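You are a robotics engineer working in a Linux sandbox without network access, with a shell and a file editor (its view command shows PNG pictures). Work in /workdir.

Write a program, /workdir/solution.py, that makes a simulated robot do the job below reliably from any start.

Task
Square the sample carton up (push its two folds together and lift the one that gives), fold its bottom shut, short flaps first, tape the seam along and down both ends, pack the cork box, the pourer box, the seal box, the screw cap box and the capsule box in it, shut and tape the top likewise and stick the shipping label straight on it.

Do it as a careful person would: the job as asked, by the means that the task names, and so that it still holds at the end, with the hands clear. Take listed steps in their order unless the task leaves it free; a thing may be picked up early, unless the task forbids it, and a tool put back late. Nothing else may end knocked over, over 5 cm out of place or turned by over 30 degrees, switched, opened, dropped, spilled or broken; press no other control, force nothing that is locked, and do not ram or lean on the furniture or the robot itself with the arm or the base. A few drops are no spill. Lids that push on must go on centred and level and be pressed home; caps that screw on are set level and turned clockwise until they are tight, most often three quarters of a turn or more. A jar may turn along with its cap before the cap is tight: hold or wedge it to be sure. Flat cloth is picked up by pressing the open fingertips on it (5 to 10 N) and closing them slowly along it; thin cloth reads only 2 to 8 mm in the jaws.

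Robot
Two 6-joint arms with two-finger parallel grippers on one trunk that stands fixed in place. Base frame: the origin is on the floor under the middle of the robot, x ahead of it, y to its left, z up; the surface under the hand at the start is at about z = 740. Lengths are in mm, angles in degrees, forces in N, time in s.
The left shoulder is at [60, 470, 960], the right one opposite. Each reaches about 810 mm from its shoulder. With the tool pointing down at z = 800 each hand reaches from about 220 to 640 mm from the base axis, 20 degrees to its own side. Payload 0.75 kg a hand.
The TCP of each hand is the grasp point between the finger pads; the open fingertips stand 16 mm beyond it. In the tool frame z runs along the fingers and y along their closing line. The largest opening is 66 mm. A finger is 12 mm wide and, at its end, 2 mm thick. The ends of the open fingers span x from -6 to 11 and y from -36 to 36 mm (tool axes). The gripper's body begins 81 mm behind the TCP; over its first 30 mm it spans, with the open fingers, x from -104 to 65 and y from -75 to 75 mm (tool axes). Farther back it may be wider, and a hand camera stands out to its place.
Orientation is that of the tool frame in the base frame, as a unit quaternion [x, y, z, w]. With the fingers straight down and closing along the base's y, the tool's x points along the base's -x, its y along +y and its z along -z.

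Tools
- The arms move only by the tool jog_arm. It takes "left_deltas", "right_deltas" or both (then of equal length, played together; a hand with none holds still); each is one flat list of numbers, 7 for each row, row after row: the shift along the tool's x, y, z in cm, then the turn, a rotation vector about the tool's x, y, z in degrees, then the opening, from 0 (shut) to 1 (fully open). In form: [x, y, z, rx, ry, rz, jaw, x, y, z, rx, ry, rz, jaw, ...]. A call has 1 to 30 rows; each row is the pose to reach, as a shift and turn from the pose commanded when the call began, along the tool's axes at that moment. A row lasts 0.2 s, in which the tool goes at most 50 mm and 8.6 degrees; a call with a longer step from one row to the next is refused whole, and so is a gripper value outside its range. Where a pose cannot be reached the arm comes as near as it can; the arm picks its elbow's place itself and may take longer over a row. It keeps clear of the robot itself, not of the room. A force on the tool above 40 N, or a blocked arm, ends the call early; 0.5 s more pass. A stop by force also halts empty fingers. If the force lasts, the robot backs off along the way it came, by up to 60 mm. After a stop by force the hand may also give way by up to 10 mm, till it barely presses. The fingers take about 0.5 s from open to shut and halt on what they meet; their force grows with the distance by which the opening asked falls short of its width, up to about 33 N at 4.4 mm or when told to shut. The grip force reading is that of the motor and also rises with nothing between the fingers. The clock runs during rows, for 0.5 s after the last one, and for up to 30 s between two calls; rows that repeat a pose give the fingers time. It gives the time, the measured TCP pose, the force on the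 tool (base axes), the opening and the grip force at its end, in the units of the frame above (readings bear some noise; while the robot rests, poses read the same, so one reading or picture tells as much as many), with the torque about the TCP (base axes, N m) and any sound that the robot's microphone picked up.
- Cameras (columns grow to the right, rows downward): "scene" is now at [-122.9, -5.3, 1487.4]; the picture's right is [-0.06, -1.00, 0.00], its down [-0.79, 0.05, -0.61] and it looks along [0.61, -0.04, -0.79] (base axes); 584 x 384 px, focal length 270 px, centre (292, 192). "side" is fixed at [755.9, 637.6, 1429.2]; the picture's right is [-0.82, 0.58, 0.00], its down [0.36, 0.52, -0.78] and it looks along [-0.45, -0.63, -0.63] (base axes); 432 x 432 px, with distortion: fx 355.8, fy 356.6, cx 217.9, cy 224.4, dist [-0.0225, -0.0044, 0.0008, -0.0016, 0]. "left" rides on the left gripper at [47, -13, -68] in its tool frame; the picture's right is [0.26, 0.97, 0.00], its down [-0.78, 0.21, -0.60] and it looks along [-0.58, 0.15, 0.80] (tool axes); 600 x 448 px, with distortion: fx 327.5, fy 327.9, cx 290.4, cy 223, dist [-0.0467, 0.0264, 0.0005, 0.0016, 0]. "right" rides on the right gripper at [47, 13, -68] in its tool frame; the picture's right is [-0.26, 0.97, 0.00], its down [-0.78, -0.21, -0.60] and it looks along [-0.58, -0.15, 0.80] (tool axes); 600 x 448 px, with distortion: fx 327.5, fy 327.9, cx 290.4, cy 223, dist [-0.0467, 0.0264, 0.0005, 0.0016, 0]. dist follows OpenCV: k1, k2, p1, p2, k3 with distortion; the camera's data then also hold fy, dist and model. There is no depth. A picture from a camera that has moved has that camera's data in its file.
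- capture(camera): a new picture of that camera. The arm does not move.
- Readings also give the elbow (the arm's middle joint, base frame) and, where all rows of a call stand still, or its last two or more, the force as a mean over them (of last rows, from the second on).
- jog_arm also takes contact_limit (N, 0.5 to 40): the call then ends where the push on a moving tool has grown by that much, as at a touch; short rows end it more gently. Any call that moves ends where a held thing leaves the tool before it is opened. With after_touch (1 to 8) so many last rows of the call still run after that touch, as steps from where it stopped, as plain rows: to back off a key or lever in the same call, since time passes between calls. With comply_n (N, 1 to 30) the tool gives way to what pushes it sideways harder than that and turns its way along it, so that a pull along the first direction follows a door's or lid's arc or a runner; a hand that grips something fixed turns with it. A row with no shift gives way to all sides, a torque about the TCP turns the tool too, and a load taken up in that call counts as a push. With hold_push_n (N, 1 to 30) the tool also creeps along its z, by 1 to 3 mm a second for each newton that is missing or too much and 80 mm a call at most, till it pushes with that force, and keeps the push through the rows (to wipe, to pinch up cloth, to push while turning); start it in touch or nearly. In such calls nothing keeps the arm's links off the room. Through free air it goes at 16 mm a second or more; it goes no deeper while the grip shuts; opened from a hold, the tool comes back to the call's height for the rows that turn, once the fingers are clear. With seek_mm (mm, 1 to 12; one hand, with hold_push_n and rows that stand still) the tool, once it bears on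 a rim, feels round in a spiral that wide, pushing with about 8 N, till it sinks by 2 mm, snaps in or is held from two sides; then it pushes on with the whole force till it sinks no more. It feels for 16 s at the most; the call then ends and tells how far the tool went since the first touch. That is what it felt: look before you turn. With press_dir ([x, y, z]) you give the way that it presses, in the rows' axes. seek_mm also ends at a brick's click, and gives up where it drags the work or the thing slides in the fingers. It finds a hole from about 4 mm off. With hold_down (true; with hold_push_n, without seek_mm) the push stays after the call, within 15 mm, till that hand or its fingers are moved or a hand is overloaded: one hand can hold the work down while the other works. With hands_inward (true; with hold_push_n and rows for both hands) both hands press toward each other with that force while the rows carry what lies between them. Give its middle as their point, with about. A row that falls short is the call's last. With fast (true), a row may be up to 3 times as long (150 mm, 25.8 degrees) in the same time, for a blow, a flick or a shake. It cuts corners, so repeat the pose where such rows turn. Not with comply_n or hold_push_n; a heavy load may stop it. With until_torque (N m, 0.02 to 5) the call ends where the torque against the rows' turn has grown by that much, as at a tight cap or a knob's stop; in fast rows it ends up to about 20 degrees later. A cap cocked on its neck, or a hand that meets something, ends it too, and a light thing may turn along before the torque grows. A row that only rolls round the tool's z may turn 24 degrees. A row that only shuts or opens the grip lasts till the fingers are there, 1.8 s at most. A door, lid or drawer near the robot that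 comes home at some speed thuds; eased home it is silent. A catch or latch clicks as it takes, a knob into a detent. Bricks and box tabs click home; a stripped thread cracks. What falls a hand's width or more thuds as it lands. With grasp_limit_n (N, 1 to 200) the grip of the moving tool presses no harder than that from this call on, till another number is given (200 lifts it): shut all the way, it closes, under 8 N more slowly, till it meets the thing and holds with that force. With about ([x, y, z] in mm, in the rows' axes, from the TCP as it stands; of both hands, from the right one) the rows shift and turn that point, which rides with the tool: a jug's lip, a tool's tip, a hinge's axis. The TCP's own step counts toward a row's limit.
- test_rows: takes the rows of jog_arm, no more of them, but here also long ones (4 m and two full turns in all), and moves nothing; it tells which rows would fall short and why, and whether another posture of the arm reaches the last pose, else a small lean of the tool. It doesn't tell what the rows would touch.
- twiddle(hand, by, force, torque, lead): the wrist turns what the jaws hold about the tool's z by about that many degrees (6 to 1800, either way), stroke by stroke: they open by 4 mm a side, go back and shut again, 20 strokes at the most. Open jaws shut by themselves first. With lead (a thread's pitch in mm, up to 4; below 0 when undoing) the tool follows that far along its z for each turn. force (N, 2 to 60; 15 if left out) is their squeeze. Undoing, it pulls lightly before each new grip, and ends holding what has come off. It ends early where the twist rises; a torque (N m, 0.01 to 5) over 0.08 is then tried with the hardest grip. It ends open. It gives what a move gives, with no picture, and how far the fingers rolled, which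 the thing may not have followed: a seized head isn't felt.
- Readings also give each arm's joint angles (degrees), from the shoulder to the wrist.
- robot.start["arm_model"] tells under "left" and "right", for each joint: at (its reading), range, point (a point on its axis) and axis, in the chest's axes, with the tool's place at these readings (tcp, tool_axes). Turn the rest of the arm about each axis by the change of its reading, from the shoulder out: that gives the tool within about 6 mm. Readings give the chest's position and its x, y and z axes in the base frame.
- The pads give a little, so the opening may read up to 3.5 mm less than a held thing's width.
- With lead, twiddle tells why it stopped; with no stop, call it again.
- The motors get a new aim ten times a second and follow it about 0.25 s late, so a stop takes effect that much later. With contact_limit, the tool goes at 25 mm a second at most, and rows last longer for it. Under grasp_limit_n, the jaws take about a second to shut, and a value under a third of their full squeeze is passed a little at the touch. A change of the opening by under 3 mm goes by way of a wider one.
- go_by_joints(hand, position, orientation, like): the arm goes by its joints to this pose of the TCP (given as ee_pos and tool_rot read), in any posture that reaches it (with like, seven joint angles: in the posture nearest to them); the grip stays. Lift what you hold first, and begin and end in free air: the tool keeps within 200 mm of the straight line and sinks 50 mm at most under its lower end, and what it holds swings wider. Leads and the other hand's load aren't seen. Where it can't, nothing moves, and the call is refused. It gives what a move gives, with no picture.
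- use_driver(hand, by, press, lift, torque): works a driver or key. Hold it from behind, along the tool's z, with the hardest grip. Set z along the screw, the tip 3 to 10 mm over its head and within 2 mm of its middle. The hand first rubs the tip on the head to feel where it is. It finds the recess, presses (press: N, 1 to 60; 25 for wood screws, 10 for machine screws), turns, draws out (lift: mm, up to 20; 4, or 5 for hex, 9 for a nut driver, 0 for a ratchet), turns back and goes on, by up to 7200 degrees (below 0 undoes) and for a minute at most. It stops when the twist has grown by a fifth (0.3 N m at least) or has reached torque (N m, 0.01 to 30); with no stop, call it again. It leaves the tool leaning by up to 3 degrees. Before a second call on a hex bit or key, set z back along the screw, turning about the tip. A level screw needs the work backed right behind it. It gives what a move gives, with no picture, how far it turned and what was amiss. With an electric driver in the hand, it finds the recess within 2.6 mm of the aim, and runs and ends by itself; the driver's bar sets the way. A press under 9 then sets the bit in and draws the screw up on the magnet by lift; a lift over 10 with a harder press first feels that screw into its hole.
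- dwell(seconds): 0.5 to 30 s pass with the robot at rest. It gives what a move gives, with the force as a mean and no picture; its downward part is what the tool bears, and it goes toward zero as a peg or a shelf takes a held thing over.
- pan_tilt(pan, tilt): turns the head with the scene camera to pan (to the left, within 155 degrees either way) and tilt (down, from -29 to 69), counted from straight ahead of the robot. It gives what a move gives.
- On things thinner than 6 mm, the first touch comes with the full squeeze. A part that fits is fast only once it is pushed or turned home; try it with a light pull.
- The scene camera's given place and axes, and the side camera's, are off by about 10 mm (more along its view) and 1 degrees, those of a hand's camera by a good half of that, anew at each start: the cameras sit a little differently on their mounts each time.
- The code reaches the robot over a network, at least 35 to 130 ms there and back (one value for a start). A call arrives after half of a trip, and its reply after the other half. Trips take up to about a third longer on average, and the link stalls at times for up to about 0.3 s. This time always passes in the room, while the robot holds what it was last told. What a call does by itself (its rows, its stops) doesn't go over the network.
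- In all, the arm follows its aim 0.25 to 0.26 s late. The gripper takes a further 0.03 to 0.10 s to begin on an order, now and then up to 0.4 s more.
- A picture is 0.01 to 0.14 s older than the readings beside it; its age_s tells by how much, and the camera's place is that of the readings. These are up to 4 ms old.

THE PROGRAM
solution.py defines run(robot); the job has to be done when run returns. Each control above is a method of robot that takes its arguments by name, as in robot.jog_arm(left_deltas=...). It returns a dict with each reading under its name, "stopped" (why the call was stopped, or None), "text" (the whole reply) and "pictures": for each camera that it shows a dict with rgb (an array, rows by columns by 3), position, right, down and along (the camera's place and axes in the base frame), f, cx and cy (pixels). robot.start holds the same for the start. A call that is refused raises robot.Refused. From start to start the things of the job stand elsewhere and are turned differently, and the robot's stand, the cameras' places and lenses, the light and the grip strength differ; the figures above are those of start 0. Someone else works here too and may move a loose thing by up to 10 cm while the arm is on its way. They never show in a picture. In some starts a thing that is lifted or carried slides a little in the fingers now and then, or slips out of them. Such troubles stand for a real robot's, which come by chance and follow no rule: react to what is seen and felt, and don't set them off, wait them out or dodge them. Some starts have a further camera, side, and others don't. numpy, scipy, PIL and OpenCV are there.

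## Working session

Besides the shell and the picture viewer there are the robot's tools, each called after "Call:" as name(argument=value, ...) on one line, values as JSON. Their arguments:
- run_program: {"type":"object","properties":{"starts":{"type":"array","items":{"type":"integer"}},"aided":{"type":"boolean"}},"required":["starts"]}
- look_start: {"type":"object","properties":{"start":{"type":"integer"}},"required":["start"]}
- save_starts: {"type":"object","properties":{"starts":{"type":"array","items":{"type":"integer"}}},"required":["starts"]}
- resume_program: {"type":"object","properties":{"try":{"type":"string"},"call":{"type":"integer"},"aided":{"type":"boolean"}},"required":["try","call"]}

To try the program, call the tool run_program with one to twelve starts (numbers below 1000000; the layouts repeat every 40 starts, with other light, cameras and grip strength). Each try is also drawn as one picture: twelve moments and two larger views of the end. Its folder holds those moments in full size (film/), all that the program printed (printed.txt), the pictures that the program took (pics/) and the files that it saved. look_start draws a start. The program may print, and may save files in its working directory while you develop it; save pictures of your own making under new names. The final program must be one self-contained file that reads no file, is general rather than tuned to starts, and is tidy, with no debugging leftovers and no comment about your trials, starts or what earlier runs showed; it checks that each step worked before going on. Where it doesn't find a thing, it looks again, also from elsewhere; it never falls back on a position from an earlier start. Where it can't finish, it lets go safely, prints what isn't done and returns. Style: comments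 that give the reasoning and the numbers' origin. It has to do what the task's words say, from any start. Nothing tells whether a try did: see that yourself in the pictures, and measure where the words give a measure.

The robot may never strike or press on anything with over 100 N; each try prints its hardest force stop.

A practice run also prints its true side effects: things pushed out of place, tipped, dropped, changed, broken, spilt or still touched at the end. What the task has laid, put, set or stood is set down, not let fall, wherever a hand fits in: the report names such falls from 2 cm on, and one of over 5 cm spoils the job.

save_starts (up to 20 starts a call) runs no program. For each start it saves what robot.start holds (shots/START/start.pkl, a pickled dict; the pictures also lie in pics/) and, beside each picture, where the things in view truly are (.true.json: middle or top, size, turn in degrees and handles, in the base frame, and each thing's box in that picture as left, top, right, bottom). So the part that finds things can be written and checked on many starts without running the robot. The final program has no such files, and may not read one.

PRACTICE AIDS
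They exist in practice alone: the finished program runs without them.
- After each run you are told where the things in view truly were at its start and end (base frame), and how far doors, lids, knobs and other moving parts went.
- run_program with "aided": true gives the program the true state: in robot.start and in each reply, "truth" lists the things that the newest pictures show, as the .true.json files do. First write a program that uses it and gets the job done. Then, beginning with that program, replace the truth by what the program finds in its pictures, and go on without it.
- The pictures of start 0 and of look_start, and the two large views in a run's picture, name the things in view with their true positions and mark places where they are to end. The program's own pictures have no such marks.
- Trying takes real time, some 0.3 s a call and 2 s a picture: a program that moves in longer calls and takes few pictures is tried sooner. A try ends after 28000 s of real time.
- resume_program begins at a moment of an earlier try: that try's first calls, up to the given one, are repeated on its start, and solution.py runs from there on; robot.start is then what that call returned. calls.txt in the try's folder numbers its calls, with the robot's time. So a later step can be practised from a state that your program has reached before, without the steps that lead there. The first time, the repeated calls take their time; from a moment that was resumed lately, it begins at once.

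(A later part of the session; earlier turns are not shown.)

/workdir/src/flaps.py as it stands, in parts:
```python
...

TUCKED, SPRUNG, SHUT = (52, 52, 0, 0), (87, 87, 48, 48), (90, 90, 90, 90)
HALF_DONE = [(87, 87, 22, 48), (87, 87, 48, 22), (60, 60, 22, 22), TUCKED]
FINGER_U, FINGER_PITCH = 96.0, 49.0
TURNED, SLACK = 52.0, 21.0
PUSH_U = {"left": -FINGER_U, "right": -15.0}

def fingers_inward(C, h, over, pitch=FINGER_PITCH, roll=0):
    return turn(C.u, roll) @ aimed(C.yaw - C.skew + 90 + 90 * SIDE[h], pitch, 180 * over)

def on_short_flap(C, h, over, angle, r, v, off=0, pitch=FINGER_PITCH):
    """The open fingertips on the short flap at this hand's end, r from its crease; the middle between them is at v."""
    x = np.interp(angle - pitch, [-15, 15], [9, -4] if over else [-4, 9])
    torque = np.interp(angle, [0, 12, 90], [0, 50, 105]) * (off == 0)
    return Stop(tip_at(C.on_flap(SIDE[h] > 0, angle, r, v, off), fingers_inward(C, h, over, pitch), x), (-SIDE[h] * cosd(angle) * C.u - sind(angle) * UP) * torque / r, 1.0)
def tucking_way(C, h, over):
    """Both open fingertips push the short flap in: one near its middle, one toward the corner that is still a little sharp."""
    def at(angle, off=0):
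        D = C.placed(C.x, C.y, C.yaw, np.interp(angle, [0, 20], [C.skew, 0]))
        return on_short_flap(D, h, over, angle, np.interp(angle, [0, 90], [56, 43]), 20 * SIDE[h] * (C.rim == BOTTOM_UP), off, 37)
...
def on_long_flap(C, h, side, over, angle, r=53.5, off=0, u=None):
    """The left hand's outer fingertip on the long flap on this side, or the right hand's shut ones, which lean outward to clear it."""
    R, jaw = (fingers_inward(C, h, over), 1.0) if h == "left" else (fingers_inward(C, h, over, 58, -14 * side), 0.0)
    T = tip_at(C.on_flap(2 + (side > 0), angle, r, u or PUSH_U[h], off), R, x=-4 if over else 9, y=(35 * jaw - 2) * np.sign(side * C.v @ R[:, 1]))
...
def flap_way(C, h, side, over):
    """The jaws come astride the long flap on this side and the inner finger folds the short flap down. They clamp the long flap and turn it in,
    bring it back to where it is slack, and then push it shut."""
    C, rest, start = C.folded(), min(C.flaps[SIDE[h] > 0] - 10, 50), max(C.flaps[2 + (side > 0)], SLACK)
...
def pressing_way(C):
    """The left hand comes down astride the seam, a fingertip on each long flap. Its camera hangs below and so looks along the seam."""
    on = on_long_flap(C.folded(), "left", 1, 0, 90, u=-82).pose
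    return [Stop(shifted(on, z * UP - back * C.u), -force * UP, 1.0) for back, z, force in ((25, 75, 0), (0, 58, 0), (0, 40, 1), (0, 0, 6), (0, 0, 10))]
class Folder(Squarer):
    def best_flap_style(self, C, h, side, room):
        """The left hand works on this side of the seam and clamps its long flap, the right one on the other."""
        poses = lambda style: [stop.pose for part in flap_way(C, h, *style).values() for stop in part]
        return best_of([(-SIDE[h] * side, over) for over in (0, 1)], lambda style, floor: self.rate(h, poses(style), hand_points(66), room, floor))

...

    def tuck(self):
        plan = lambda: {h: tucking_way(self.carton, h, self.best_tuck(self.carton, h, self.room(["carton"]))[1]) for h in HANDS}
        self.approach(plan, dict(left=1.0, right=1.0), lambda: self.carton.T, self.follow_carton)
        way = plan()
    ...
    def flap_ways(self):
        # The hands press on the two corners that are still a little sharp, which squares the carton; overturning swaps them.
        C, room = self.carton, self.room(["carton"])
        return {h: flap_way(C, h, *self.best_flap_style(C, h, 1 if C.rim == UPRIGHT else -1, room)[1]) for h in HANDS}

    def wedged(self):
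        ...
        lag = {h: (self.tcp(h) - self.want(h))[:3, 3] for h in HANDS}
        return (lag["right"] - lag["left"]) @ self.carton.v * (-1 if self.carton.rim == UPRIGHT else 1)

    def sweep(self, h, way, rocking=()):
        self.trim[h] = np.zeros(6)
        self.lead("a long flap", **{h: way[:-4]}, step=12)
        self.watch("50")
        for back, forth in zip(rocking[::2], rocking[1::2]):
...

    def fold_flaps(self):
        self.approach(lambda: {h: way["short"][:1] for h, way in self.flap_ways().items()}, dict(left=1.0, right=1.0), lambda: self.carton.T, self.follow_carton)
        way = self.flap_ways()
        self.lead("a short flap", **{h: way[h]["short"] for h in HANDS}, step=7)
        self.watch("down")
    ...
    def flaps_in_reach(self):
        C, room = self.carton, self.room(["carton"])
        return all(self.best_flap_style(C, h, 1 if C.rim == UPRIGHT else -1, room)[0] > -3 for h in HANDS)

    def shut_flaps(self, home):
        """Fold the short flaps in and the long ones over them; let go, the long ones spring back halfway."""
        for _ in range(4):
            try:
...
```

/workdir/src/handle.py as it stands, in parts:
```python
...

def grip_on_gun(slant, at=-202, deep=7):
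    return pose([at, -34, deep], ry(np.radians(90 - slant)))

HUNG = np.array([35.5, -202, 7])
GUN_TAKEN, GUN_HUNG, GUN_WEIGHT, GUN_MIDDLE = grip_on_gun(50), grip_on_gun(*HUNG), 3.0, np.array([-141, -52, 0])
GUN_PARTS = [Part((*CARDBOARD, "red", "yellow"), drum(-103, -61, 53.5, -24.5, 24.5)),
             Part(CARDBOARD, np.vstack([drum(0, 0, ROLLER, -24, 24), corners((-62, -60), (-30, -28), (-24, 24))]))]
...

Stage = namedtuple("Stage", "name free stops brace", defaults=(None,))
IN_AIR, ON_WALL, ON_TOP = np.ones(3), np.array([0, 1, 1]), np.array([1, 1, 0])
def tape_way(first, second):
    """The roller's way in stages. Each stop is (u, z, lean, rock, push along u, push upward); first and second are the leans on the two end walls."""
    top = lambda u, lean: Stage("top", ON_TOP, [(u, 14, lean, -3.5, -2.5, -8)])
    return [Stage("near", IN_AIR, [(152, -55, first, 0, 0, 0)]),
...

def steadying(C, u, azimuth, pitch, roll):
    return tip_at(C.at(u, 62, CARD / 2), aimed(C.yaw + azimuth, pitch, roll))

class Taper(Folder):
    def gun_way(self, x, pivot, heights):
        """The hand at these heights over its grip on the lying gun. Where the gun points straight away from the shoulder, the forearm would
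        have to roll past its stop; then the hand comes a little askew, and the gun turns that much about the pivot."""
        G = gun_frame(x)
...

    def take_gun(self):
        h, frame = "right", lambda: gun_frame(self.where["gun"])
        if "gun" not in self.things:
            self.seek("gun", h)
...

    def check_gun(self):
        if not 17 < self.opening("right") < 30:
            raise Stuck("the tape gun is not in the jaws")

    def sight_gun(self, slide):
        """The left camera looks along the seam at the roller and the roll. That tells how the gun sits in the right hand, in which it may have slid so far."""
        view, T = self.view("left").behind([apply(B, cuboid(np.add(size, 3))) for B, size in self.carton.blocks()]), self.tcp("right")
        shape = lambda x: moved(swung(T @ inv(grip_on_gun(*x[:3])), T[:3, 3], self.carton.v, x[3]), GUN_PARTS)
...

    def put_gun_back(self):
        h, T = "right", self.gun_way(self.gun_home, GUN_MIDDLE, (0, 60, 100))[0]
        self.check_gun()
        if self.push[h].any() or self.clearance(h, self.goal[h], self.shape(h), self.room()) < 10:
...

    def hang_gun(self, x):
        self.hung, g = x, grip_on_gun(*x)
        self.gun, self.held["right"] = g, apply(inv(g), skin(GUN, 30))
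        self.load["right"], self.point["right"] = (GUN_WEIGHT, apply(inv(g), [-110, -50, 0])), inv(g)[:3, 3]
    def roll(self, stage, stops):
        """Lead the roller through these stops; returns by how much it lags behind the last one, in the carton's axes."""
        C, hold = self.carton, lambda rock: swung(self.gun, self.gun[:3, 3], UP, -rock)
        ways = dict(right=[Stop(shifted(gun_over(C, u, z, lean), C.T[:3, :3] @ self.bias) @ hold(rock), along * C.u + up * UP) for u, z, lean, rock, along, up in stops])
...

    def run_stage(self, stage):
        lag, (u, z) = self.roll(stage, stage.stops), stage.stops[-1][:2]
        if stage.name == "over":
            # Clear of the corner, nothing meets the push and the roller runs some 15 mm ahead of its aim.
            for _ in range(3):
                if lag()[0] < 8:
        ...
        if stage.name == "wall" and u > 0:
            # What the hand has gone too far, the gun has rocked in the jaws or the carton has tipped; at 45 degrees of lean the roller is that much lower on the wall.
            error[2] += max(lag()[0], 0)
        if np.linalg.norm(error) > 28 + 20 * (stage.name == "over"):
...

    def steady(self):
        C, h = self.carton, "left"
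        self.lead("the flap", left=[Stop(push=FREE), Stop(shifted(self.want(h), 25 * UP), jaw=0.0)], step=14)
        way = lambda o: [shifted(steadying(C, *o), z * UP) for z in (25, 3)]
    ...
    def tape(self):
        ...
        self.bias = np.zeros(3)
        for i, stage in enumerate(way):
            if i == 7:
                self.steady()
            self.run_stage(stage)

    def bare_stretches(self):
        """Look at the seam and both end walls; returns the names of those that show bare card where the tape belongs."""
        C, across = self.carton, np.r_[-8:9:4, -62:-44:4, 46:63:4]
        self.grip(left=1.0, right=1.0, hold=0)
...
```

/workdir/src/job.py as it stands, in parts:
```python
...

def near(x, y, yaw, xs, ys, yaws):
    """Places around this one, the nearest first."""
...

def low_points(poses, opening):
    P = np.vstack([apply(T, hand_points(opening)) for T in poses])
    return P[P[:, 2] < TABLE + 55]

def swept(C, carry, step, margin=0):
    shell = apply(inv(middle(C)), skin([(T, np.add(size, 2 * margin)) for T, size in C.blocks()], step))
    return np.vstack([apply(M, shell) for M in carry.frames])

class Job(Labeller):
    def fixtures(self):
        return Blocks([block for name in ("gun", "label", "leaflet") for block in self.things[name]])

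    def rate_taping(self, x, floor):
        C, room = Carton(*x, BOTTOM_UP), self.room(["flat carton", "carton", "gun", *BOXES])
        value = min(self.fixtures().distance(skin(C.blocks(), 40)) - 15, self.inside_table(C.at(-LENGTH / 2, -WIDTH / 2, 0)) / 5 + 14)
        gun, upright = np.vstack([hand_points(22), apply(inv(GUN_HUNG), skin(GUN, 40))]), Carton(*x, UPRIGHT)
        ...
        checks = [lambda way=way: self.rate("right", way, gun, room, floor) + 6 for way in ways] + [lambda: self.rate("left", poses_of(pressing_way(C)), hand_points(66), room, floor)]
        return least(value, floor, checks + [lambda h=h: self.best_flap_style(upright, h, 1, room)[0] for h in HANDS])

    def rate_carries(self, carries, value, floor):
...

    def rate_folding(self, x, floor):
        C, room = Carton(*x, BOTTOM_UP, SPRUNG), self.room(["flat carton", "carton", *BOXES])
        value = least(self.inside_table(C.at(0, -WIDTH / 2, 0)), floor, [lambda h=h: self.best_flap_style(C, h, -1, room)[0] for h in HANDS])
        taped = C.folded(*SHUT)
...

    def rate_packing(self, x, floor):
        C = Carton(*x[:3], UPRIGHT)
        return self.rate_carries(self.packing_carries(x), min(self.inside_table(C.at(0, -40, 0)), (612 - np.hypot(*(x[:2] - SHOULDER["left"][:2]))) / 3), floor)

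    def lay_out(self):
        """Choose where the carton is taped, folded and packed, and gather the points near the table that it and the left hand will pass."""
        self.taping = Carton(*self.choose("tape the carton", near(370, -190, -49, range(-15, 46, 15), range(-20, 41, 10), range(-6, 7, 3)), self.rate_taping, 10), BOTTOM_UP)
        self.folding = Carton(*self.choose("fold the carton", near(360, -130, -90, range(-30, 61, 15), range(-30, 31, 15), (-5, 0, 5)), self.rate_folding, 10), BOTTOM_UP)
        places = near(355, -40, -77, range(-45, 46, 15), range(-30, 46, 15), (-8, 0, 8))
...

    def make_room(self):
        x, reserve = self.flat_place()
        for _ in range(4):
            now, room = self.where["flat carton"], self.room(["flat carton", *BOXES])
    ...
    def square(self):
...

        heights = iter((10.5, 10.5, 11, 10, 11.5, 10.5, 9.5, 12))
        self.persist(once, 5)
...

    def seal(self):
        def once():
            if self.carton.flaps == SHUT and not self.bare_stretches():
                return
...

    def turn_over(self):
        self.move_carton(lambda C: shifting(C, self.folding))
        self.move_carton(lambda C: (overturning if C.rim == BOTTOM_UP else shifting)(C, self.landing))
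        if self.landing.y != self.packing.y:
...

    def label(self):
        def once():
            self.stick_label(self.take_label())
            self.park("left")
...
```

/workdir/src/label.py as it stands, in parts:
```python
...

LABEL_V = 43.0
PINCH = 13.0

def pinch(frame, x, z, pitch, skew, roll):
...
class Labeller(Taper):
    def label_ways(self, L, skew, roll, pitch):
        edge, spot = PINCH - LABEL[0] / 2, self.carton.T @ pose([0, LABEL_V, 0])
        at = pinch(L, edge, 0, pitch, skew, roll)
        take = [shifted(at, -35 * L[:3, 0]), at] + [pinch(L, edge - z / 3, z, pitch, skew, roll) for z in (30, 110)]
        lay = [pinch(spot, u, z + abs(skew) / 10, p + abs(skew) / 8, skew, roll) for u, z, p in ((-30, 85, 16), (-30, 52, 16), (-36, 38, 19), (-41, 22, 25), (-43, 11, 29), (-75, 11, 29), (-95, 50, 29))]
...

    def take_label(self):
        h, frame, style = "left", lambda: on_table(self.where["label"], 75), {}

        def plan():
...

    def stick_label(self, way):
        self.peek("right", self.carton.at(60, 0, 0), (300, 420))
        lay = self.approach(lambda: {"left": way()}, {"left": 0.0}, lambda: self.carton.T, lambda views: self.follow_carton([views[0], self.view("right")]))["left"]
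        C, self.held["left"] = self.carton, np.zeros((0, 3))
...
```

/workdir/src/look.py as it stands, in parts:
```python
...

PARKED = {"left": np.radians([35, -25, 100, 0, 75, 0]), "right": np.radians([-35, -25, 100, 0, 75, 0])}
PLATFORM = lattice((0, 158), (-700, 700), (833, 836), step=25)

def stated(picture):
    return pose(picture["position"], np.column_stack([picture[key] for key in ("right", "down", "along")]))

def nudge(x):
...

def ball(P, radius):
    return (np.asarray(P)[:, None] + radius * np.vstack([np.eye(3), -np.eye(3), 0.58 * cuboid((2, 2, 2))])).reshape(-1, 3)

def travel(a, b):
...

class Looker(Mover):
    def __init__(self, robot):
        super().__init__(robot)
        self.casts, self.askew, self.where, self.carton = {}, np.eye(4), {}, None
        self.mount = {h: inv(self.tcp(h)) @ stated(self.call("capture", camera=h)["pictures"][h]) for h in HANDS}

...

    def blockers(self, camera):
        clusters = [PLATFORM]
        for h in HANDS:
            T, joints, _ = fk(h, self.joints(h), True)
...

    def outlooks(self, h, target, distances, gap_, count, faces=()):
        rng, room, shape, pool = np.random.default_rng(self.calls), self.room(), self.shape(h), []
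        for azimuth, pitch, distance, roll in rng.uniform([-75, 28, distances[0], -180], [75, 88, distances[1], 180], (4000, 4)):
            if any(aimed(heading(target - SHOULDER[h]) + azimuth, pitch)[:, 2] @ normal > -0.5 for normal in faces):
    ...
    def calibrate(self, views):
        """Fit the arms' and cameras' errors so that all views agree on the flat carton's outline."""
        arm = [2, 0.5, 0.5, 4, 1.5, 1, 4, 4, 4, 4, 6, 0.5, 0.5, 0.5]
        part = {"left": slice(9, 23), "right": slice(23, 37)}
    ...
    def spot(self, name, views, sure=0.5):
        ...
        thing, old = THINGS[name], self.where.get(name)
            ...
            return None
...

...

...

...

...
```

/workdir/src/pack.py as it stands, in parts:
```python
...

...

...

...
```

```bash
cd /workdir && pkill -f tmp/d1.py; python - <<'E'
import sys; sys.path.insert(0,'/workdir/tools')
from ed import *
sub('src/job.py',("""        return least(value, floor, checks + [lambda h=h: self.best_flap_style(upright, h, 1, room)[0] for h in HANDS])
""","""        checks += [lambda h=h: self.best_flap_style(upright, h, 1, room)[0] for h in HANDS]
        return least(value, floor, checks + [lambda: self.rate_carries([(upright, shifting(upright, upright))], 99, floor) + 4])
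"""))
E
export OMP_NUM_THREADS=1 OPENBLAS_NUM_THREADS=1 && (python tmp/d1.py > tmp/d1.out 2>&1 &) ; sleep 5; python - <<'E'
import sys; sys.path.insert(0,'/workdir/tools')
from ed import *
sub('src/sight.py',
('''# Each colour as (log red/green, log blue/green), counted from the table's blue: that cancels the light and the camera's cast.
''','''# ---- Seeing: a thing is found by laying its known outline on the edges of its colour ----

# Each colour as (log red/green, log blue/green), counted from the table's blue: that cancels the light and the camera's cast.
# The figures are the things' mean colours in the pictures; most are given twice, in the light and in the shade.
'''),
('''Part = namedtuple("Part", "colours corners loose", defaults=((),))
Fit =''','''# A convex piece of a thing. Edges at its `loose` corners are not true edges and are left out of a fit.
Part = namedtuple("Part", "colours corners loose", defaults=((),))
# support: the share of the outline in sight that lies on an edge of the picture.
Fit ='''),
('''"x support spread")''','''"x support")'''),
("    return Fit(x, support, np.sqrt(np.diag(np.linalg.inv(result.jac.T @ result.jac))))","    return Fit(x, support)"),
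("""        result = least_squares(lambda x: np.r_[tamed(misfit(x)), (x - first) / leeway], x, x_scale=leeway, max_nfev=12)
        x = result.x
""","""        x = least_squares(lambda x: np.r_[tamed(misfit(x)), (x - first) / leeway], x, x_scale=leeway, max_nfev=12).x
"""),
('''    """A picture with its camera's pose and each pixel's kind. `blockers` are clusters of points on the robot, which hide what is behind them."""
''','''    """A picture with its camera's pose and each pixel's kind. `blockers` are clusters of points on the robot, whose dark
    and grey pixels count as hidden. `casts` keeps each camera's colour and brightness of the table."""
'''),
('''        px = self.pixels(np.stack(np.meshgrid''','''        # The table's colour is the median of the bright, bluish pixels where the table must be.
        px = self.pixels(np.stack(np.meshgrid'''),
('''        self.kind[self.shows("white") & (self.light < -0.05)]''','''        # White is brighter than the table; what is under a quarter as bright has no colour to speak of.
        self.kind[self.shows("white") & (self.light < -0.05)]'''),
('''    def project(self, P, T=None):
''','''    def project(self, P, T=None):
        """OpenCV's lens model, held in check far outside the picture, where its polynomial would fold back."""
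'''),
('''        return np.stack([x * g + 2 * p1 * x * y + p2 * (r + 2 * np.minimum(x * x, 2)), y * g + p1 * (r + 2 * np.minimum(y * y, 2)) + 2 * p2 * x * y], -1) * self.focus + self.centre
''','''        return np.stack([x * g + 2 * p1 * x * y + p2 * (r + 2 * np.minimum(x * x, 2)),
                         y * g + p1 * (r + 2 * np.minimum(y * y, 2)) + 2 * p2 * x * y], -1) * self.focus + self.centre
'''),
('''        """Places along the parts' joint outline, as weights on their stacked corners, with the outward normal in the picture and the part's number."""
''','''        """Places along the parts' joint outline, 3.5 pixels or mm apart, as weights on their stacked corners; with the outward
        normal in the picture and the part's number for each."""
'''),
('''        """Look across the expected outline, `reach` mm either way, for the nearest place where the part's colour ends."""
''','''        """Look across the expected outline, `reach` mm either way, for the nearest place where the part's colour ends.
        Returns the outline's weights and normals, the pixels found, and how many places were in sight."""
'''),
('''    """Fit x so that the outline of shape(x) lies on the pictures' edges. leeway: how far each number may be off; cameras(x): their poses, where x holds these too."""
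''','''    """Fit x so that the outline of shape(x) lies on the pictures' edges, looking less far for them each round.
    leeway: how far each number may be off; cameras(x): the views' poses, where x holds their errors too."""
'''),
('''        # Neighbouring edge points err alike, so each counts as if it were 2.5 pixels uncertain.
''','''        # A Cauchy loss disarms edges of other things. Neighbouring points err alike, so each counts as 2.5 pixels uncertain.
'''),
('''    """Rough places (x, y, yaw) at which the thing's surface shows its own colour in most pictures, and the table's in none."""
''','''    """Rough places (x, y, yaw) at which the thing shows its own colour in most pictures and the table's in none, best first.
    The pictures are laid on a 5 mm grid at a few heights; a place's score is then a sum of shifted copies of these maps."""
'''))
between('src/sight.py',"    def share(self","    def outline","")
sub('src/shapes.py',
('''CARDBOARD = ("card", "tape")

HINGE = 3.7
''','''# ---- The things ----

CARDBOARD = ("card", "tape")
# Height of the lying carton's lower folds, which hinge on the inside of the card.
HINGE = 3.7
'''),
('''    """The carton lying on a long wall, from that wall's middle, with its short walls at this angle (2 when flat): each wall, and its flaps."""
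''','''    """The carton lying on a long wall, from that wall's middle, with its short walls at this angle (2 when flat). Inside it
    is 240 by 170. Each side makes two blocks: the wall, and a narrower, longer one for its flaps."""
'''),
('''def ground(*patches):
''','''def ground(*patches):
    """Bare table that has to show beside a thing."""
'''),
('''# parts: what is seen of it; area and yaws: where it is looked for; around: what has to show beside it.
''','''# parts: what is seen of it; area and yaws: the part of the table where it is first looked for; around: what has to show
# beside it, which tells the three white things apart. The label lies 75 mm up on its feeder; of the leaflet, which leans
# back on a stand, only the lower edge is used; of the gun, the roll and the handle.
'''),
('''def gun_frame(x):
''','''def gun_frame(x):
    """The gun lies on its side, 58 mm thick."""
'''))
sub('src/look.py',
('''PARKED = {''','''# ---- Looking round ----

# Swung outward, the arms leave the scene camera a free view of the table.
PARKED = {'''),
('''def stated(picture):
''','''def stated(picture):
    """The camera's pose as the robot gives it."""
'''),
('''def ball(P, radius):
''','''def ball(P, radius):
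    """The points, each grown to a ball."""
'''),
('''class Looker(Mover):
''','''class Looker(Mover):
    """Keeps the things' places (`where`, and `carton` once it stands) up to date from pictures."""
'''),
('''        self.casts, self.askew, self.where, self.carton = {}, np.eye(4), {}, None
        self.mount =''','''        self.casts, self.where, self.carton = {}, {}, None
        self.askew = np.eye(4)  # the scene camera's true pose in its stated one
        self.mount ='''),
('''    def blockers(self, camera):
''','''    def blockers(self, camera):
        """The robot's parts, generously grown, that may stand in this camera's view."""
'''),
('''faces=()):
        rng, room''','''faces=()):
        """Postures, drawn at random, from which the hand's camera sees the target while the arm stays `gap_` from all things."""
        rng, room'''),
('''        """Fit the arms' and cameras' errors so that all views agree on the flat carton's outline."""
''','''        """Fit the arms' and cameras' errors so that all views agree on the flat carton's outline; returns whether they do."""
        # The unknowns and their likely sizes, from the robot's description: the carton's place, the scene camera's shift and
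        # turn, and for each arm its six joints' offsets, its base's shift, and its camera's shift and turn.
'''),
('''        """Bring the thing's place up to date from these views; returns how far off it was, or None if they don't show it."""
''','''        """Bring the thing's place up to date from these views; returns how far off it was, or None if they don't show it.
        If its place is in sight and it isn't there, it is looked for within 140 mm: things get moved by up to 100."""
'''),
('''        if not fit or fit.support < (0.6 * sure''','''        # Less of the outline will do where it only confirms the place.
        if not fit or fit.support < (0.6 * sure'''),
("Fit(None, -1, None)","Fit(None, -1)"),
('''        """Fit a carton made of blocks(the rest of x) at the place x[:3], from each guess in turn; if it isn't there, look up to 140 mm around."""
''','''        """Fit a carton made of blocks(x[3:]) at the place x[:3], from each guess in turn; failing these, up to 140 mm around."""
'''),
('''    def standing_fit(self, views, flaps):
''','''    def standing_fit(self, views, flaps):
        """With no flap folded the tube is limp and may have sheared back by some 20 degrees."""
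'''),
('''        """Bring the standing carton's place up to date; its flaps may also stand in one of these other ways. Returns how far off it was, or None."""
''','''        """Bring the standing carton's place up to date; its flaps may also stand in one of these other ways, which the long
        ones tell best. Returns how far off it was, or None."""
'''),
('''    def inside_table(self, P):
''','''    def inside_table(self, P):
        """How far the outermost of these points is from the table's edge."""
'''),
('''    def survey(self):
''','''    def survey(self):
        """Calibrate on ten views from each hand, then find all things. Until then the arms keep above a layer 80 mm thick on
        the table, and at first also out of the far corner, where the tall leaflet stands."""
'''))
sub('src/carry.py',
('''SIDE = {"left": -1, "right": 1}
CLASP = {"left": 1.0, "right": 0.25}
SQUEEZE = 7.0
''','''# ---- Carrying the carton between both hands ----

SIDE = {"left": -1, "right": 1}
# The left jaws are open and the right ones nearly shut. That makes three points of touch, none of which can come off.
CLASP = {"left": 1.0, "right": 0.25}
# The packed carton weighs about 6 N; two pads pressed on with 7 N each bear that by friction, and the walls do not mind.
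SQUEEZE = 7.0
'''),
('''    """Both open fingertips on the end wall on this hand's side."""
''','''    """Both fingertips `out` from the end wall on this hand's side, pointing down by `tilt`, so that their edge touches."""
'''),
('''Carry = namedtuple''','''# frames, skews: the carton on its way; tilts: choices for the hands' tilt when it has turned by 0, 90 and 180 degrees;
# high: where on the walls they press; result: the Carton afterwards.
Carry = namedtuple'''),
('''    """Turn it about its seam toward the robot and set it down as `to`."""
''','''    """Turn it about its seam toward the robot and set it down as `to`. Its open flaps reach 163 mm from that axis, hence the
    height. The fingertips roll on the walls meanwhile, so the hands come from above at both ends."""
'''),
('''class Carrier(Looker):
    def lead(self, what, **kw):
''','''class Carrier(Looker):
    def lead(self, what, **kw):
        """A move that must not be stopped."""
'''),
('''        """Go to the start of the ways that plan() gives and look again, since things get moved. Returns the ways, put right by what is seen."""
''','''        """Go to the start of the ways that plan() gives and look again, since things get moved while the arm is under way.
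        Up to 12 mm the ways are shifted along with frame() and returned; beyond that they are planned anew."""
'''),
('''    def follow(self, name, h, views):
''','''    def follow(self, name, h, views):
        """Like spot, but where these views fail, look from elsewhere."""
'''),
('''    def carry_options(self, h, C, carry, room):
''','''    def carry_options(self, h, C, carry, room):
        """The styles (roll, tilts) of a carry, and their rating: the hand's body must also clear the carton's own flaps."""
'''))
sub('src/pack.py',
('''FLOOR = CARD + 3.5
BOX_WEIGHT = 1.0
# u of the middle, v of the edge that lands first, side toward which the box lies from that edge, what it stands on, and the tilt that mostly suits.
''','''# ---- The small boxes ----

# The boxes stand on the short bottom flaps.
FLOOR = CARD + 3.5
BOX_WEIGHT = 1.0
# The jaws' rail is 152 mm wide and the carton 170, so the hand can only work near the seam's line: the boxes go lengthwise,
# two of them on others (78 and 76 mm high, under the 94 of the walls), and the hand rolls to set them off the middle.
# A slot: u of the box's middle; v of the edge that lands first; the side toward which the box lies from that edge; what it
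# stands on; and the hand's tilt that mostly suits.
'''),
('''def grip_on_box(name, tilt, lean=0):
''','''def grip_on_box(name, tilt, lean=0):
    """The TCP in the box's frame: across its width, 5 mm under its top, which leaves the most of the fingers' length free."""
'''),
('''    """From the slot up to above the flaps; on the way the hand leans by `lean` toward its own end of the carton, which spares reach."""
''','''    """From 3 mm over the slot up to above the flaps. On the way the hand leans toward its own end, which spares reach."""
'''),
('''class OutOfReach(Exception):
    pass
''','''class OutOfReach(Exception):
    """None of the grips asked for will do."""
'''),
('''        self.holding = {}
''','''        self.holding = {}  # hand -> the box in it and the way by which it was taken
'''),
('''    def check_hold(self, h, name):
''','''    def check_hold(self, h, name):
        """The pads give by about 2 mm."""
'''),
('''    def pack(self, name):
''','''    def pack(self, name):
        """The hand has to hold the box at about the tilt that its slot needs; where it cannot, the box is first set aside."""
'''),
('''        if (self.spot_carton([self.view("scene")]) or 0) < 10:
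''','''        # The scene camera alone is less exact than what is known, but it tells if the carton has been moved.
        if (self.spot_carton([self.view("scene")]) or 0) < 10:
'''),
('''        pull = np.r_[2 * unit(by), -4]
''','''        # The pads grip the box better than the box grips the table: 4 N down makes about 2 N of drag.
        pull = np.r_[2 * unit(by), -4]
'''),
('''        """Where this hand can set the box down, held at this tilt, so that the left hand can take it from there as it needs to. The left hand also keeps it out of the way."""
''','''        """Where this hand can set the box down, held at this tilt, so that the left hand can take it from there as it needs to.
        The left hand's spots are final, so they also lie off the ways of the carton and the hands."""
'''),
('''        """Whether the box lies where the carton or the hands have to go, or where the left hand won't get it once the carton stands to be packed."""
''','''        """Whether the box lies where the carton or the hands have to go, or where the left hand won't get it for packing."""
'''))
E
sleep 200; cut -c1-200 tmp/d1.out
```

```text
0 21s 244 T [370,-190,-49]:10 B [360,-130,-90]:16 P [355,-40,-77,1]:8 F [380,-80,-90]:10 S [480,400,30]:10 D 0 
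1 21s 157 T [370,-190,-49]:10 B [360,-130,-90]:16 P [355,-40,-77,1]:8 F [420,-60,-100]:11 S [460,440,90]:10 [600,380,300]:8 D 0 
2 22s 104 T [400,-190,-49]:4 B [405,-130,-90]:13 P [355,-40,-77,1]:8 F [494,-114,-90]:11 S [360,380,30]:12 [480,380,120]:10 [600,360,330]:8 [400,400,0]:16 D 0 
3 21s 156 T [370,-190,-49]:10 B [360,-130,-90]:16 P [355,-40,-77,1]:8 F [380,-200,-80]:14 S [440,360,0]:10 [540,340,60]:9 [480,240,90]:8 D 0 
4 17s 164 T [370,-190,-49]:10 B [360,-130,-90]:16 P [355,-40,-77,1]:8 F [377,-104,-76]:10 S [400,400,30]:14 D 0 
5 21s 188 T [370,-190,-49]:10 B [360,-130,-90]:16 P [355,-40,-77,1]:8 F [420,-100,-100]:11 S [380,420,30]:10 [500,440,0]:11 D 0 
6 20s 183 T [370,-190,-49]:10 B [360,-130,-90]:16 P [355,-40,-77,1]:8 F [340,-160,-80]:11 S [400,320,0]:9 [560,260,60]:8 [500,160,0]:11 D 0 
7 17s 154 T [370,-190,-49]:9 B [360,-130,-90]:16 P [355,-40,-77,1]:8 F [360,-160,-80]:12 S [400,380,30]:12 [500,360,90]:11 D 0 
8 18s 157 T [370,-190,-49]:10 B [360,-130,-90]:16 P [355,-40,-77,1]:8 F [445,-165,-90]:13 S [400,340,0]:10 [520,340,60]:12 D 0 
9 19s 176 T [370,-190,-49]:10 B [360,-130,-90]:16 P [355,-40,-77,1]:8 F [340,-120,-80]:10 S [400,400,0]:12 [280,380,60]:12 D 0 
10 19s 176 T [370,-190,-49]:10 B [360,-130,-90]:16 P [355,-40,-77,1]:8 F [414,-164,-87]:12 S [460,380,120]:13 D 0 
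11 19s 160 T [370,-190,-49]:10 B [360,-130,-90]:16 P [355,-40,-77,1]:8 F [428,-116,-100]:11 S [440,380,30]:10 [560,380,60]:14 [400,180,90]:8 D 0 
12 18s 176 T [370,-190,-49]:10 B [360,-130,-90]:16 P [355,-40,-77,1]:8 F [380,-120,-90]:13 S [400,380,30]:13 [280,380,60]:10 D 0 
13 17s 152 T [370,-190,-49]:9 B [360,-130,-90]:16 P [355,-40,-77,1]:8 F [412,-148,-73]:10 S [380,360,0]:9 [480,340,60]:10 [380,100,30]:8 [580,380,0]:9 D 0 
14 18s 188 T [370,-190,-49]:10 B [360,-130,-90]:16 P [355,-40,-77,1]:8 F [340,-120,-80]:10 S [400,400,30]:12 D 0 
15 18s 179 T [370,-190,-49]:10 B [345,-145,-90]:16 P [355,-40,-77,1]:8 F [380,-220,-90]:11 S [400,300,0]:12 [280,300,0]:11 [500,280,90]:11 D 0 
16 18s 149 T [370,-190,-49]:9 B [360,-130,-90]:16 P [355,-40,-77,1]:8 F [460,-180,-80]:11 S [380,360,0]:9 [300,120,90]:9 [500,360,0]:10 [300,120,270]:16 [320,280,0]:12 [400,360,0]:14 D 0 
17 17s 161 T [370,-190,-49]:10 B [360,-130,-90]:16 P [355,-40,-77,1]:8 F [440,-60,-90]:14 S [400,420,330]:10 D 0 
18 33s 217 T [355,-210,-52]:7 B [345,-130,-85]:16 P [355,-40,-77,1]:4 F [340,-160,-80]:11 S [440,320,0]:9 [600,320,300]:8 [260,300,180]:11 D 0 
19 24s 147 T [370,-190,-49]:8 B [360,-130,-90]:16 P [355,-40,-77,1]:8 F [351,-196,-81]:14 S [380,360,0]:9 [500,340,90]:11 [280,120,270]:11 [600,360,0]:12 D 0 
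```

```bash
cd /workdir && python - <<'E'
import sys; sys.path.insert(0,'/workdir/tools')
from ed import *
sub('src/square.py',
('''# (angle of the short walls, roll of the carton onto its lower inner fold)
''','''# ---- Squaring the flat carton up ----

# A crease keeps only about half of the bend it was given, so the tube is opened past square, to 130 of the 135 degrees it
# can take. To leave the fingers room in the folds it rolls onto its lower inner fold for that. (short walls' angle, roll)
'''),
('''FOLD_STYLES = ''','''# Where along the fold the finger goes, and whether its camera is below or above.
FOLD_STYLES = '''),
('''SQUEEZE_AT = ''','''# How far up its short wall each hand presses the lying tube square; the right one higher, as it has to hold the lean back.
SQUEEZE_AT = '''),
('''def folds(angle, roll):
''','''def folds(angle, roll):
    """The two outer folds in the flat carton's frame. The left one stays on the table; the right one is the one that gives."""
'''),
('''    """The shut fingers' leading edge at this hand's fold, the hand leaning away from the carton."""
''','''    """The shut fingers' leading edge in the notch between the two cards of this hand's fold; the hand leans away from it."""
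'''),
('''    """The clasp on the lying carton, whose short walls stand at this angle; the left hand's lower tip and the right hand's tips follow their walls."""
''','''    """The clasp on the lying carton, whose short walls stand at this angle: the left hand's lower tip and the right hand's
    tips follow their walls."""
'''),
('''    """The middle of the carton on its way from lying at F to standing as C."""
''','''    """The middle of the carton on its way from lying at F to standing as C; its corners swing 162 mm from that."""
'''),
('''def raise_way(F, C, h, style, angle=55):
''','''def raise_way(F, C, h, style, angle=55):
    """Close in on the leaning tube with a growing push till it is square, turn it up, set it down and let go."""
'''),
('''    """The shut fingertips pressed on top of the flat carton while it goes from one place to the other."""
''','''    """The shut fingertips pressed on top of the flat carton, near either fold, while it goes from one place to the other."""
'''),
('''    def drag(self, end):
''','''    def drag(self, end):
        """Two points of touch fix both its place and its turn. Pressed with 4 N, each has about 2.2 N of friction to overcome."""
'''),
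('''        """Push the folds together and lift the right one; returns the frame of the carton as it then lies between the fingers, or None if it stays flat."""
''','''        """Push the folds together and lift the right one, with the right finger's edge at this height over the table. Returns
        the carton's frame and the hands' styles and height errors, or None if it stays flat."""
'''),
('''        # With the trailing edge on the table, the leading one is 3.8 mm (left) or 2 mm (right) above it: that tells the true heights.
''','''        # The notches are only 2 mm high, finer than the calibration, so both hands first touch the table. With the trailing
        # edge on it, the leading one is 3.8 mm (left) or 2 mm (right) above it: that tells the true heights.
'''),
('''        squeeze = lambda h, force, angle: Stop(way(h, angle, up=up[h]), -SIDE[h] * force * F[:3, 0] if h == "right" else min(force, 16) * F[:3, 0] - (5 + 0.1 * force) * UP)
        span =''','''
        def squeeze(h, force, angle):
            # The left finger is the stop. It stays pressed on the table lest it climb, but within the arm's limit of force.
            return Stop(way(h, angle, up=up[h]), -force * F[:3, 0] if h == "right" else min(force, 16) * F[:3, 0] - (5 + 0.1 * force) * UP)

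        # The flat carton is 410 mm wide: much less between the fingers means that one has slipped off its fold.
        span ='''),
('''            if 3.5 < flat - span() < 20:
''','''            # Opened by 20 degrees, the folds are 6 mm nearer each other; a carton that only tilts keeps its width.
            if 3.5 < flat - span() < 20:
'''),
('''            force = np.interp(angle, [32, 62]''','''            # The wider it is open, the less push along the diagonal the creases need.
            force = np.interp(angle, [32, 62]'''),
('''    def follow_lying(self, views):
''','''    def follow_lying(self, views):
        """Find the lying tube's place and how far it stands open (`gape`)."""
'''))
sub('src/flaps.py',
('''TUCKED, SPRUNG, SHUT =''','''# ---- Folding the flaps ----

# The four flaps' angles when let go: a flap springs back to about 0.6 of (its greatest bend less 12 degrees). After the short
# ones are tucked in; after all are folded; under the tape or a hand; and what a folding that broke off may leave.
TUCKED, SPRUNG, SHUT ='''),
('''FINGER_U, FINGER_PITCH =''','''# A long flap locks against the edge of a short one that is not quite down, so the short ones must be held while it starts.
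# Each hand does both: its jaws come astride a long flap, the inner finger pressing the short flap down. At this distance from
# the middle and this pitch, the finger's belly clears the short crease and the jaws' rail clears the long flap.
FINGER_U, FINGER_PITCH ='''),
('''TURNED, SLACK =''','''# Turned in this far, a long flap holds the short ones down; at the second angle it is then free of stress and can be let go.
TURNED, SLACK ='''),
('''PUSH_U = ''','''# Where the hands push the long flaps. The right one pushes near the middle, so that it doesn't turn the carton.
PUSH_U = '''),
('''def fingers_inward(C, h, over, pitch=FINGER_PITCH, roll=0):
''','''def fingers_inward(C, h, over, pitch=FINGER_PITCH, roll=0):
    """Tool axes for a hand that comes from its own end of the carton; over: whether its camera is above."""
'''),
('''    """The open fingertips on the short flap at this hand's end, r from its crease; the middle between them is at v."""
''','''    """The open fingertips on the short flap at this hand's end, r from its crease; the middle between them is at v.
    The push is what the crease's spring (50 to 105 N mm) takes, so the soft arm stays on its way."""
'''),
('''    """Both open fingertips push the short flap in: one near its middle, one toward the corner that is still a little sharp."""
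''','''    """Both open fingertips push the short flap in: one near its middle, one toward the corner that is still a little sharp.
    The flap only fits between the long ones when the corners are square, so it squares the tube as it enters."""
'''),
('''    """The left hand's outer fingertip on the long flap on this side, or the right hand's shut ones, which lean outward to clear it."""
''','''    """The left hand's outer fingertip on the long flap on this side, or the right hand's shut ones, leaning out to clear it."""
'''),
('''    """The jaws come astride the long flap on this side and the inner finger folds the short flap down. They clamp the long flap and turn it in,
    bring it back to where it is slack, and then push it shut."""''','''    """The jaws come astride the long flap on this side and the inner finger folds the short flap down. They clamp the long
    flap and turn it in, rock it if need be, bring it back to where it is slack and come out, and then push it shut."""'''),
('''    """The left hand comes down astride the seam, a fingertip on each long flap. Its camera hangs below and so looks along the seam."""
''','''    """The left hand comes down astride the seam, a fingertip on each long flap. Its camera, below, looks along the seam."""
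'''),
('''    def tuck(self):
''','''    def tuck(self):
        """Fold both short flaps at once, so that the two pushes cancel."""
'''),
('''    def sweep(self, h, way, rocking=()):
''','''    def sweep(self, h, way, rocking=()):
        """Push a long flap shut. Halfway, a lag of over 12 mm means that it has caught on a short flap's edge. The left hand
        then eases its own flap and turns it in again, which lets the short flaps slip over and under."""
'''),
('''    def fold_flaps(self):
''','''    def fold_flaps(self):
        """Both hands turn their long flaps in over the short ones. While the left one holds on, and so keeps the short flaps
        down and the carton in place, the right one shuts its flap; then they change parts."""
'''),
('''        """Fold the short flaps in and the long ones over them; let go, the long ones spring back halfway."""
''','''        """Fold the short flaps in and the long ones over them; let go, the long ones spring back halfway. A carton that has
        got out of reach is first carried back to `home`."""
'''),
("""        return all(self.best_flap_style(C, h, 1 if C.rim == UPRIGHT else -1, room)[0] > -3 for h in HANDS)""",
 """        return all(self.best_flap_style(C, h, room)[0] > -3 for h in HANDS)"""),
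('''    def best_flap_style(self, C, h, side, room):
        """The left hand works on this side of the seam and clamps its long flap, the right one on the other."""
''','''    def best_flap_style(self, C, h, room):
'''),
("[(-SIDE[h] * side, over) for over in (0, 1)]","[(flap_side(C, h), over) for over in (0, 1)]"),
('''        # The hands press on the two corners that are still a little sharp, which squares the carton; overturning swaps them.
''',''),
("self.best_flap_style(C, h, 1 if C.rim == UPRIGHT else -1, room)[1]","self.best_flap_style(C, h, room)[1]"),
("""@ self.carton.v * (-1 if self.carton.rim == UPRIGHT else 1)""","""@ self.carton.v * flap_side(self.carton, "right")"""),
('''def fingers_inward(''','''def flap_side(C, h):
    """On which side of the seam this hand works: at the corner that is still a little sharp, so that its push squares the
    carton. Overturning swaps those corners."""
    return SIDE[h] * (1 if C.rim == BOTTOM_UP else -1)

def fingers_inward('''))
sub('src/job.py',("self.best_flap_style(upright, h, 1, room)","self.best_flap_style(upright, h, room)"),("self.best_flap_style(C, h, -1, room)","self.best_flap_style(C, h, room)"))
sub('src/handle.py',
('''def grip_on_gun(slant, at=-202, deep=7):
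''','''# ---- Taping ----

def grip_on_gun(slant, at=-202, deep=7):
    """The TCP in the gun's frame: across the handle, `at` along it, the fingers at this slant to it."""
'''),
('''HUNG = np''','''# The gun is too heavy in front for the jaws alone. It is taken with the fingers slanting forward; lifted, it tips in them until
# the handle's end lies against the hand camera's bracket, 15 degrees further, and there it sits firmly.
HUNG = np'''),
('''GUN_PARTS = ''','''# The roll, and the roller with the tape that runs to it.
GUN_PARTS = '''),
('''Stage = namedtuple''','''# free: the axes (u, v, z) along which nothing holds the roller, so that its lag there is an error to correct;
# brace: the share of the roller's push that the left hand takes up from this stage on.
Stage = namedtuple'''),
('''    """The roller's way in stages. Each stop is (u, z, lean, rock, push along u, push upward); first and second are the leans on the two end walls."""
''','''    """One strip: up the far end wall, along the seam, down the near wall, where tipping the gun back and pulling cuts it.
    Each stop is (u, z, lean, rock, push along u, push upward); first and second are the leans on the two end walls.

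    The tape sticks only where the roller presses it, with some 8 N, and takes 2.5 N to unwind; under these forces the gun
    rocks in the pads by a few degrees. On a face the roller's middle is 14 mm from the card's. It catches on the carton's
    edges, so it goes round them through the air."""
'''),
('''def steadying(C, u, azimuth, pitch, roll):
''','''def steadying(C, u, azimuth, pitch, roll):
    """The left fingertips on a long flap, far enough from the seam for the gun (29 mm to either side) to pass."""
'''),
('''        """The hand at these heights over its grip on the lying gun. Where the gun points straight away from the shoulder, the forearm would
        have to roll past its stop; then the hand comes a little askew, and the gun turns that much about the pivot."""''',
'''        """The hand at these heights over its grip on the lying gun. Where the gun points straight away from the shoulder, the
        forearm would have to roll past its stop; then the hand comes a little askew, and the gun turns about the pivot."""'''),
('''    def take_gun(self):
''','''    def take_gun(self):
        """Hold it lightly at first, so that it tips into its seat as it rises, and only then with full force."""
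'''),
('''    def check_gun(self):
''','''    def check_gun(self):
        """The handle is 22 mm thick, and pries the jaws a little wider under load."""
'''),
('''        """The left camera looks along the seam at the roller and the roll. That tells how the gun sits in the right hand, in which it may have slid so far."""
''','''        """The tape has to lie within about 10 mm of the seam, and the gun may slide in the jaws (by about `slide` mm). The left
        camera looks along the seam at the roller and the roll, which tells how it sits. Returns whether they were seen."""
'''),
('''    def put_gun_back(self):
''','''    def put_gun_back(self):
        """The way of taking it, backward: its nose lands first and the table takes the weight over."""
'''),
('''    def hang_gun(self, x):
''','''    def hang_gun(self, x):
        """From now on the right hand's pushes act at the roller."""
'''),
('''        """Lead the roller through these stops; returns by how much it lags behind the last one, in the carton's axes."""
''','''        """Lead the roller through these stops; returns a function that tells its lag behind the last, in the carton's axes."""
'''),
('''    def run_stage(self, stage):
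''','''    def run_stage(self, stage):
        """The loaded arm strays by a centimetre or more, so most of each stage's error goes into the next one's aim (`bias`)."""
'''),
('''            # Clear of the corner, nothing meets the push and the roller runs some 15 mm ahead of its aim.
''','''            # Clear of the edge, nothing meets the push and the roller runs some 15 mm ahead; if it doesn't, it has to go higher.
'''),
('''            # What the hand has gone too far, the gun has rocked in the jaws or the carton has tipped; at 45 degrees of lean the roller is that much lower on the wall.
''','''            # By what the hand has gone too far the gun has rocked; at 45 degrees of lean the roller is that much too low.
'''),
('''    def steady(self):
''','''    def steady(self):
        """Once the tape holds the flaps, the left hand makes way for the gun and keeps the carton down from the side."""
'''),
('''            if i == 7:
                self.steady()
''','''            if stage.name == "top" and stage.stops[0][0] == -65:
                self.steady()
'''),
("        for i, stage in enumerate(way):\n","        for stage in way:\n"),
('''        """Look at the seam and both end walls; returns the names of those that show bare card where the tape belongs."""
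''','''        """Look at the seam and both end walls; returns the names of those that show bare card where the tape belongs. The
        tape is 0.1 to 0.25 redder (log red/green) than the card beside it. On an end wall it must reach 40 mm down."""
'''))
sub('src/label.py',
('''LABEL_V = 43.0
PINCH = 13.0
''','''# ---- Labelling ----

# As the leaflet shows it, the label goes lengthwise on the middle of one long flap.
LABEL_V = 43.0
# How far the fingertips reach onto the label's end that overhangs its feeder.
PINCH = 13.0
'''),
('''    def label_ways(self, L, skew, roll, pitch):
''','''    def label_ways(self, L, skew, roll, pitch):
        """The ways to peel the label off its feeder at L and to lay it. Held by one end, its other hangs 87 mm ahead of the
        fingertips and 49 below them. That end lands first, and the hand draws back as it sinks, so that the label lies flat."""
'''),
('''    def take_label(self):
''','''    def take_label(self):
        """Returns a function that gives the way to lay it."""
'''),
('''    def stick_label(self, way):
''','''    def stick_label(self, way):
        """The right fingertips pin the far end down, the left ones let go and draw out, and the right ones press the rest on."""
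'''))
sub('src/job.py',
('''def near(x, y''','''# ---- The job ----

def near(x, y'''),
('''def low_points(poses, opening):
''','''def low_points(poses, opening):
    """Where the hand comes low enough to meet a box (40 mm high)."""
'''),
('''def swept(C, carry, step, margin=0):
''','''def swept(C, carry, step, margin=0):
    """The points through which the carton passes in a carry."""
'''),
('''    def fixtures(self):
''','''    def fixtures(self):
        """The things that have to stay where they are. The boxes can be set aside, so the plans leave them out."""
'''),
('''    def rate_taping(self, x, floor):
''','''    def rate_taping(self, x, floor):
        """Here the carton is taped both ways up, and its top flaps are folded."""
'''),
('''    def rate_folding(self, x, floor):
''','''    def rate_folding(self, x, floor):
        """Here its bottom flaps are folded, and later it is turned over."""
'''),
('''    def rate_packing(self, x, floor):
''','''    def rate_packing(self, x, floor):
        """The left hand reaches the far slots if the carton's middle is within about 600 mm of its shoulder."""
'''),
('''        """Choose where the carton is taped, folded and packed, and gather the points near the table that it and the left hand will pass."""
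''','''        """Choose where the carton is taped, folded and packed, and gather the points near the table that it and the left hand
        will pass. Each search begins where, by the arms' kinematics, that step has the most reserve on an empty table."""
'''),
('''    def make_room(self):
''','''    def make_room(self):
        """Set the boxes aside that are in the way, and drag the flat carton to where both hands can work on it."""
'''),
('''        heights = iter(''','''        # The right fold's notch lies about 10 mm over the table; further tries go a little above and below that.
        heights = iter('''),
('''    def seal(self):
''','''    def seal(self):
        """Tape the upper seam, again if the pictures show a bare stretch, and see that the gun ends where it lay."""
'''),
('''    def turn_over(self):
''','''    def turn_over(self):
        """At the taping place the left wrist would flip in the turn, so the carton first goes back to the folding place."""
'''),
('''    def label(self):
''','''    def label(self):
        """Try again as long as the label has stayed on its feeder."""
'''))
E
grep -n "over(self.carton\|i == 7" src/handle.py | head -3; python - <<'E'
import sys; sys.path[:0]=['/workdir/src']
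from job import *
print([(i,s.name,s.stops[0][0]) for i,s in enumerate(tape_way(45,-58))][5:9])
E
python tools/build.py tmp/final.py; awk 'length>130' tmp/final.py | wc -l; awk 'length>160' tmp/final.py | wc -l; tail -n +21 tmp/d1.out | cut -c1-200
```

```text
159:        self.go("right", gun_over(self.carton, 125, 45, 20) @ self.gun, pace=0.8)
162:        self.lead("the tape gun", right=[gun_over(self.carton, *stop) @ self.gun for stop in ((165, 20, 35), (165, -45, 45))], step=20)
[(5, 'top', 40), (6, 'top', -15), (7, 'top', -65), (8, 'top', -112)]
2440 lines
108
22
20 17s 184 T [370,-190,-49]:10 B [360,-130,-90]:16 P [355,-40,-77,1]:8 F [395,-15,-90]:11 S [420,400,90]:14 [500,400,0]:9 D 1 
21 18s 168 T [370,-190,-49]:10 B [360,-130,-90]:16 P [355,-40,-77,1]:8 F [460,-60,-100]:14 S [400,400,30]:10 [300,440,60]:12 [460,340,30]:10 D 0 
22 21s 104 T [400,-190,-49]:4 B [405,-130,-90]:13 P [355,-40,-77,1]:8 F [460,-120,-90]:14 S [360,380,30]:12 [480,400,0]:14 [360,380,300]:8 D 0 
23 19s 199 T [370,-190,-49]:10 B [360,-130,-90]:16 P [355,-40,-77,1]:8 F [340,-100,-80]:11 S [480,380,60]:12 [300,400,90]:9 [400,380,30]:10 D 0 
24 19s 160 T [370,-190,-49]:10 B [360,-130,-90]:16 P [355,-40,-77,1]:8 F [400,-80,-80]:11 S [340,420,60]:12 [460,440,0]:10 D 0 
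25 19s 188 T [370,-190,-49]:10 B [360,-130,-90]:16 P [355,-40,-77,1]:8 F [380,-160,-90]:14 S [380,360,0]:9 [500,340,60]:12 [600,360,90]:9 D 0 
26 20s 191 T [370,-190,-49]:10 B [360,-130,-90]:16 P [355,-40,-77,1]:8 F [400,-120,-90]:12 S [400,360,0]:10 [300,340,90]:11 [520,340,30]:10 D 0 
27 20s 157 T [370,-190,-49]:10 B [360,-130,-90]:16 P [355,-40,-77,1]:8 F [420,-80,-90]:16 S [460,380,120]:12 [300,380,60]:10 D 0 
```

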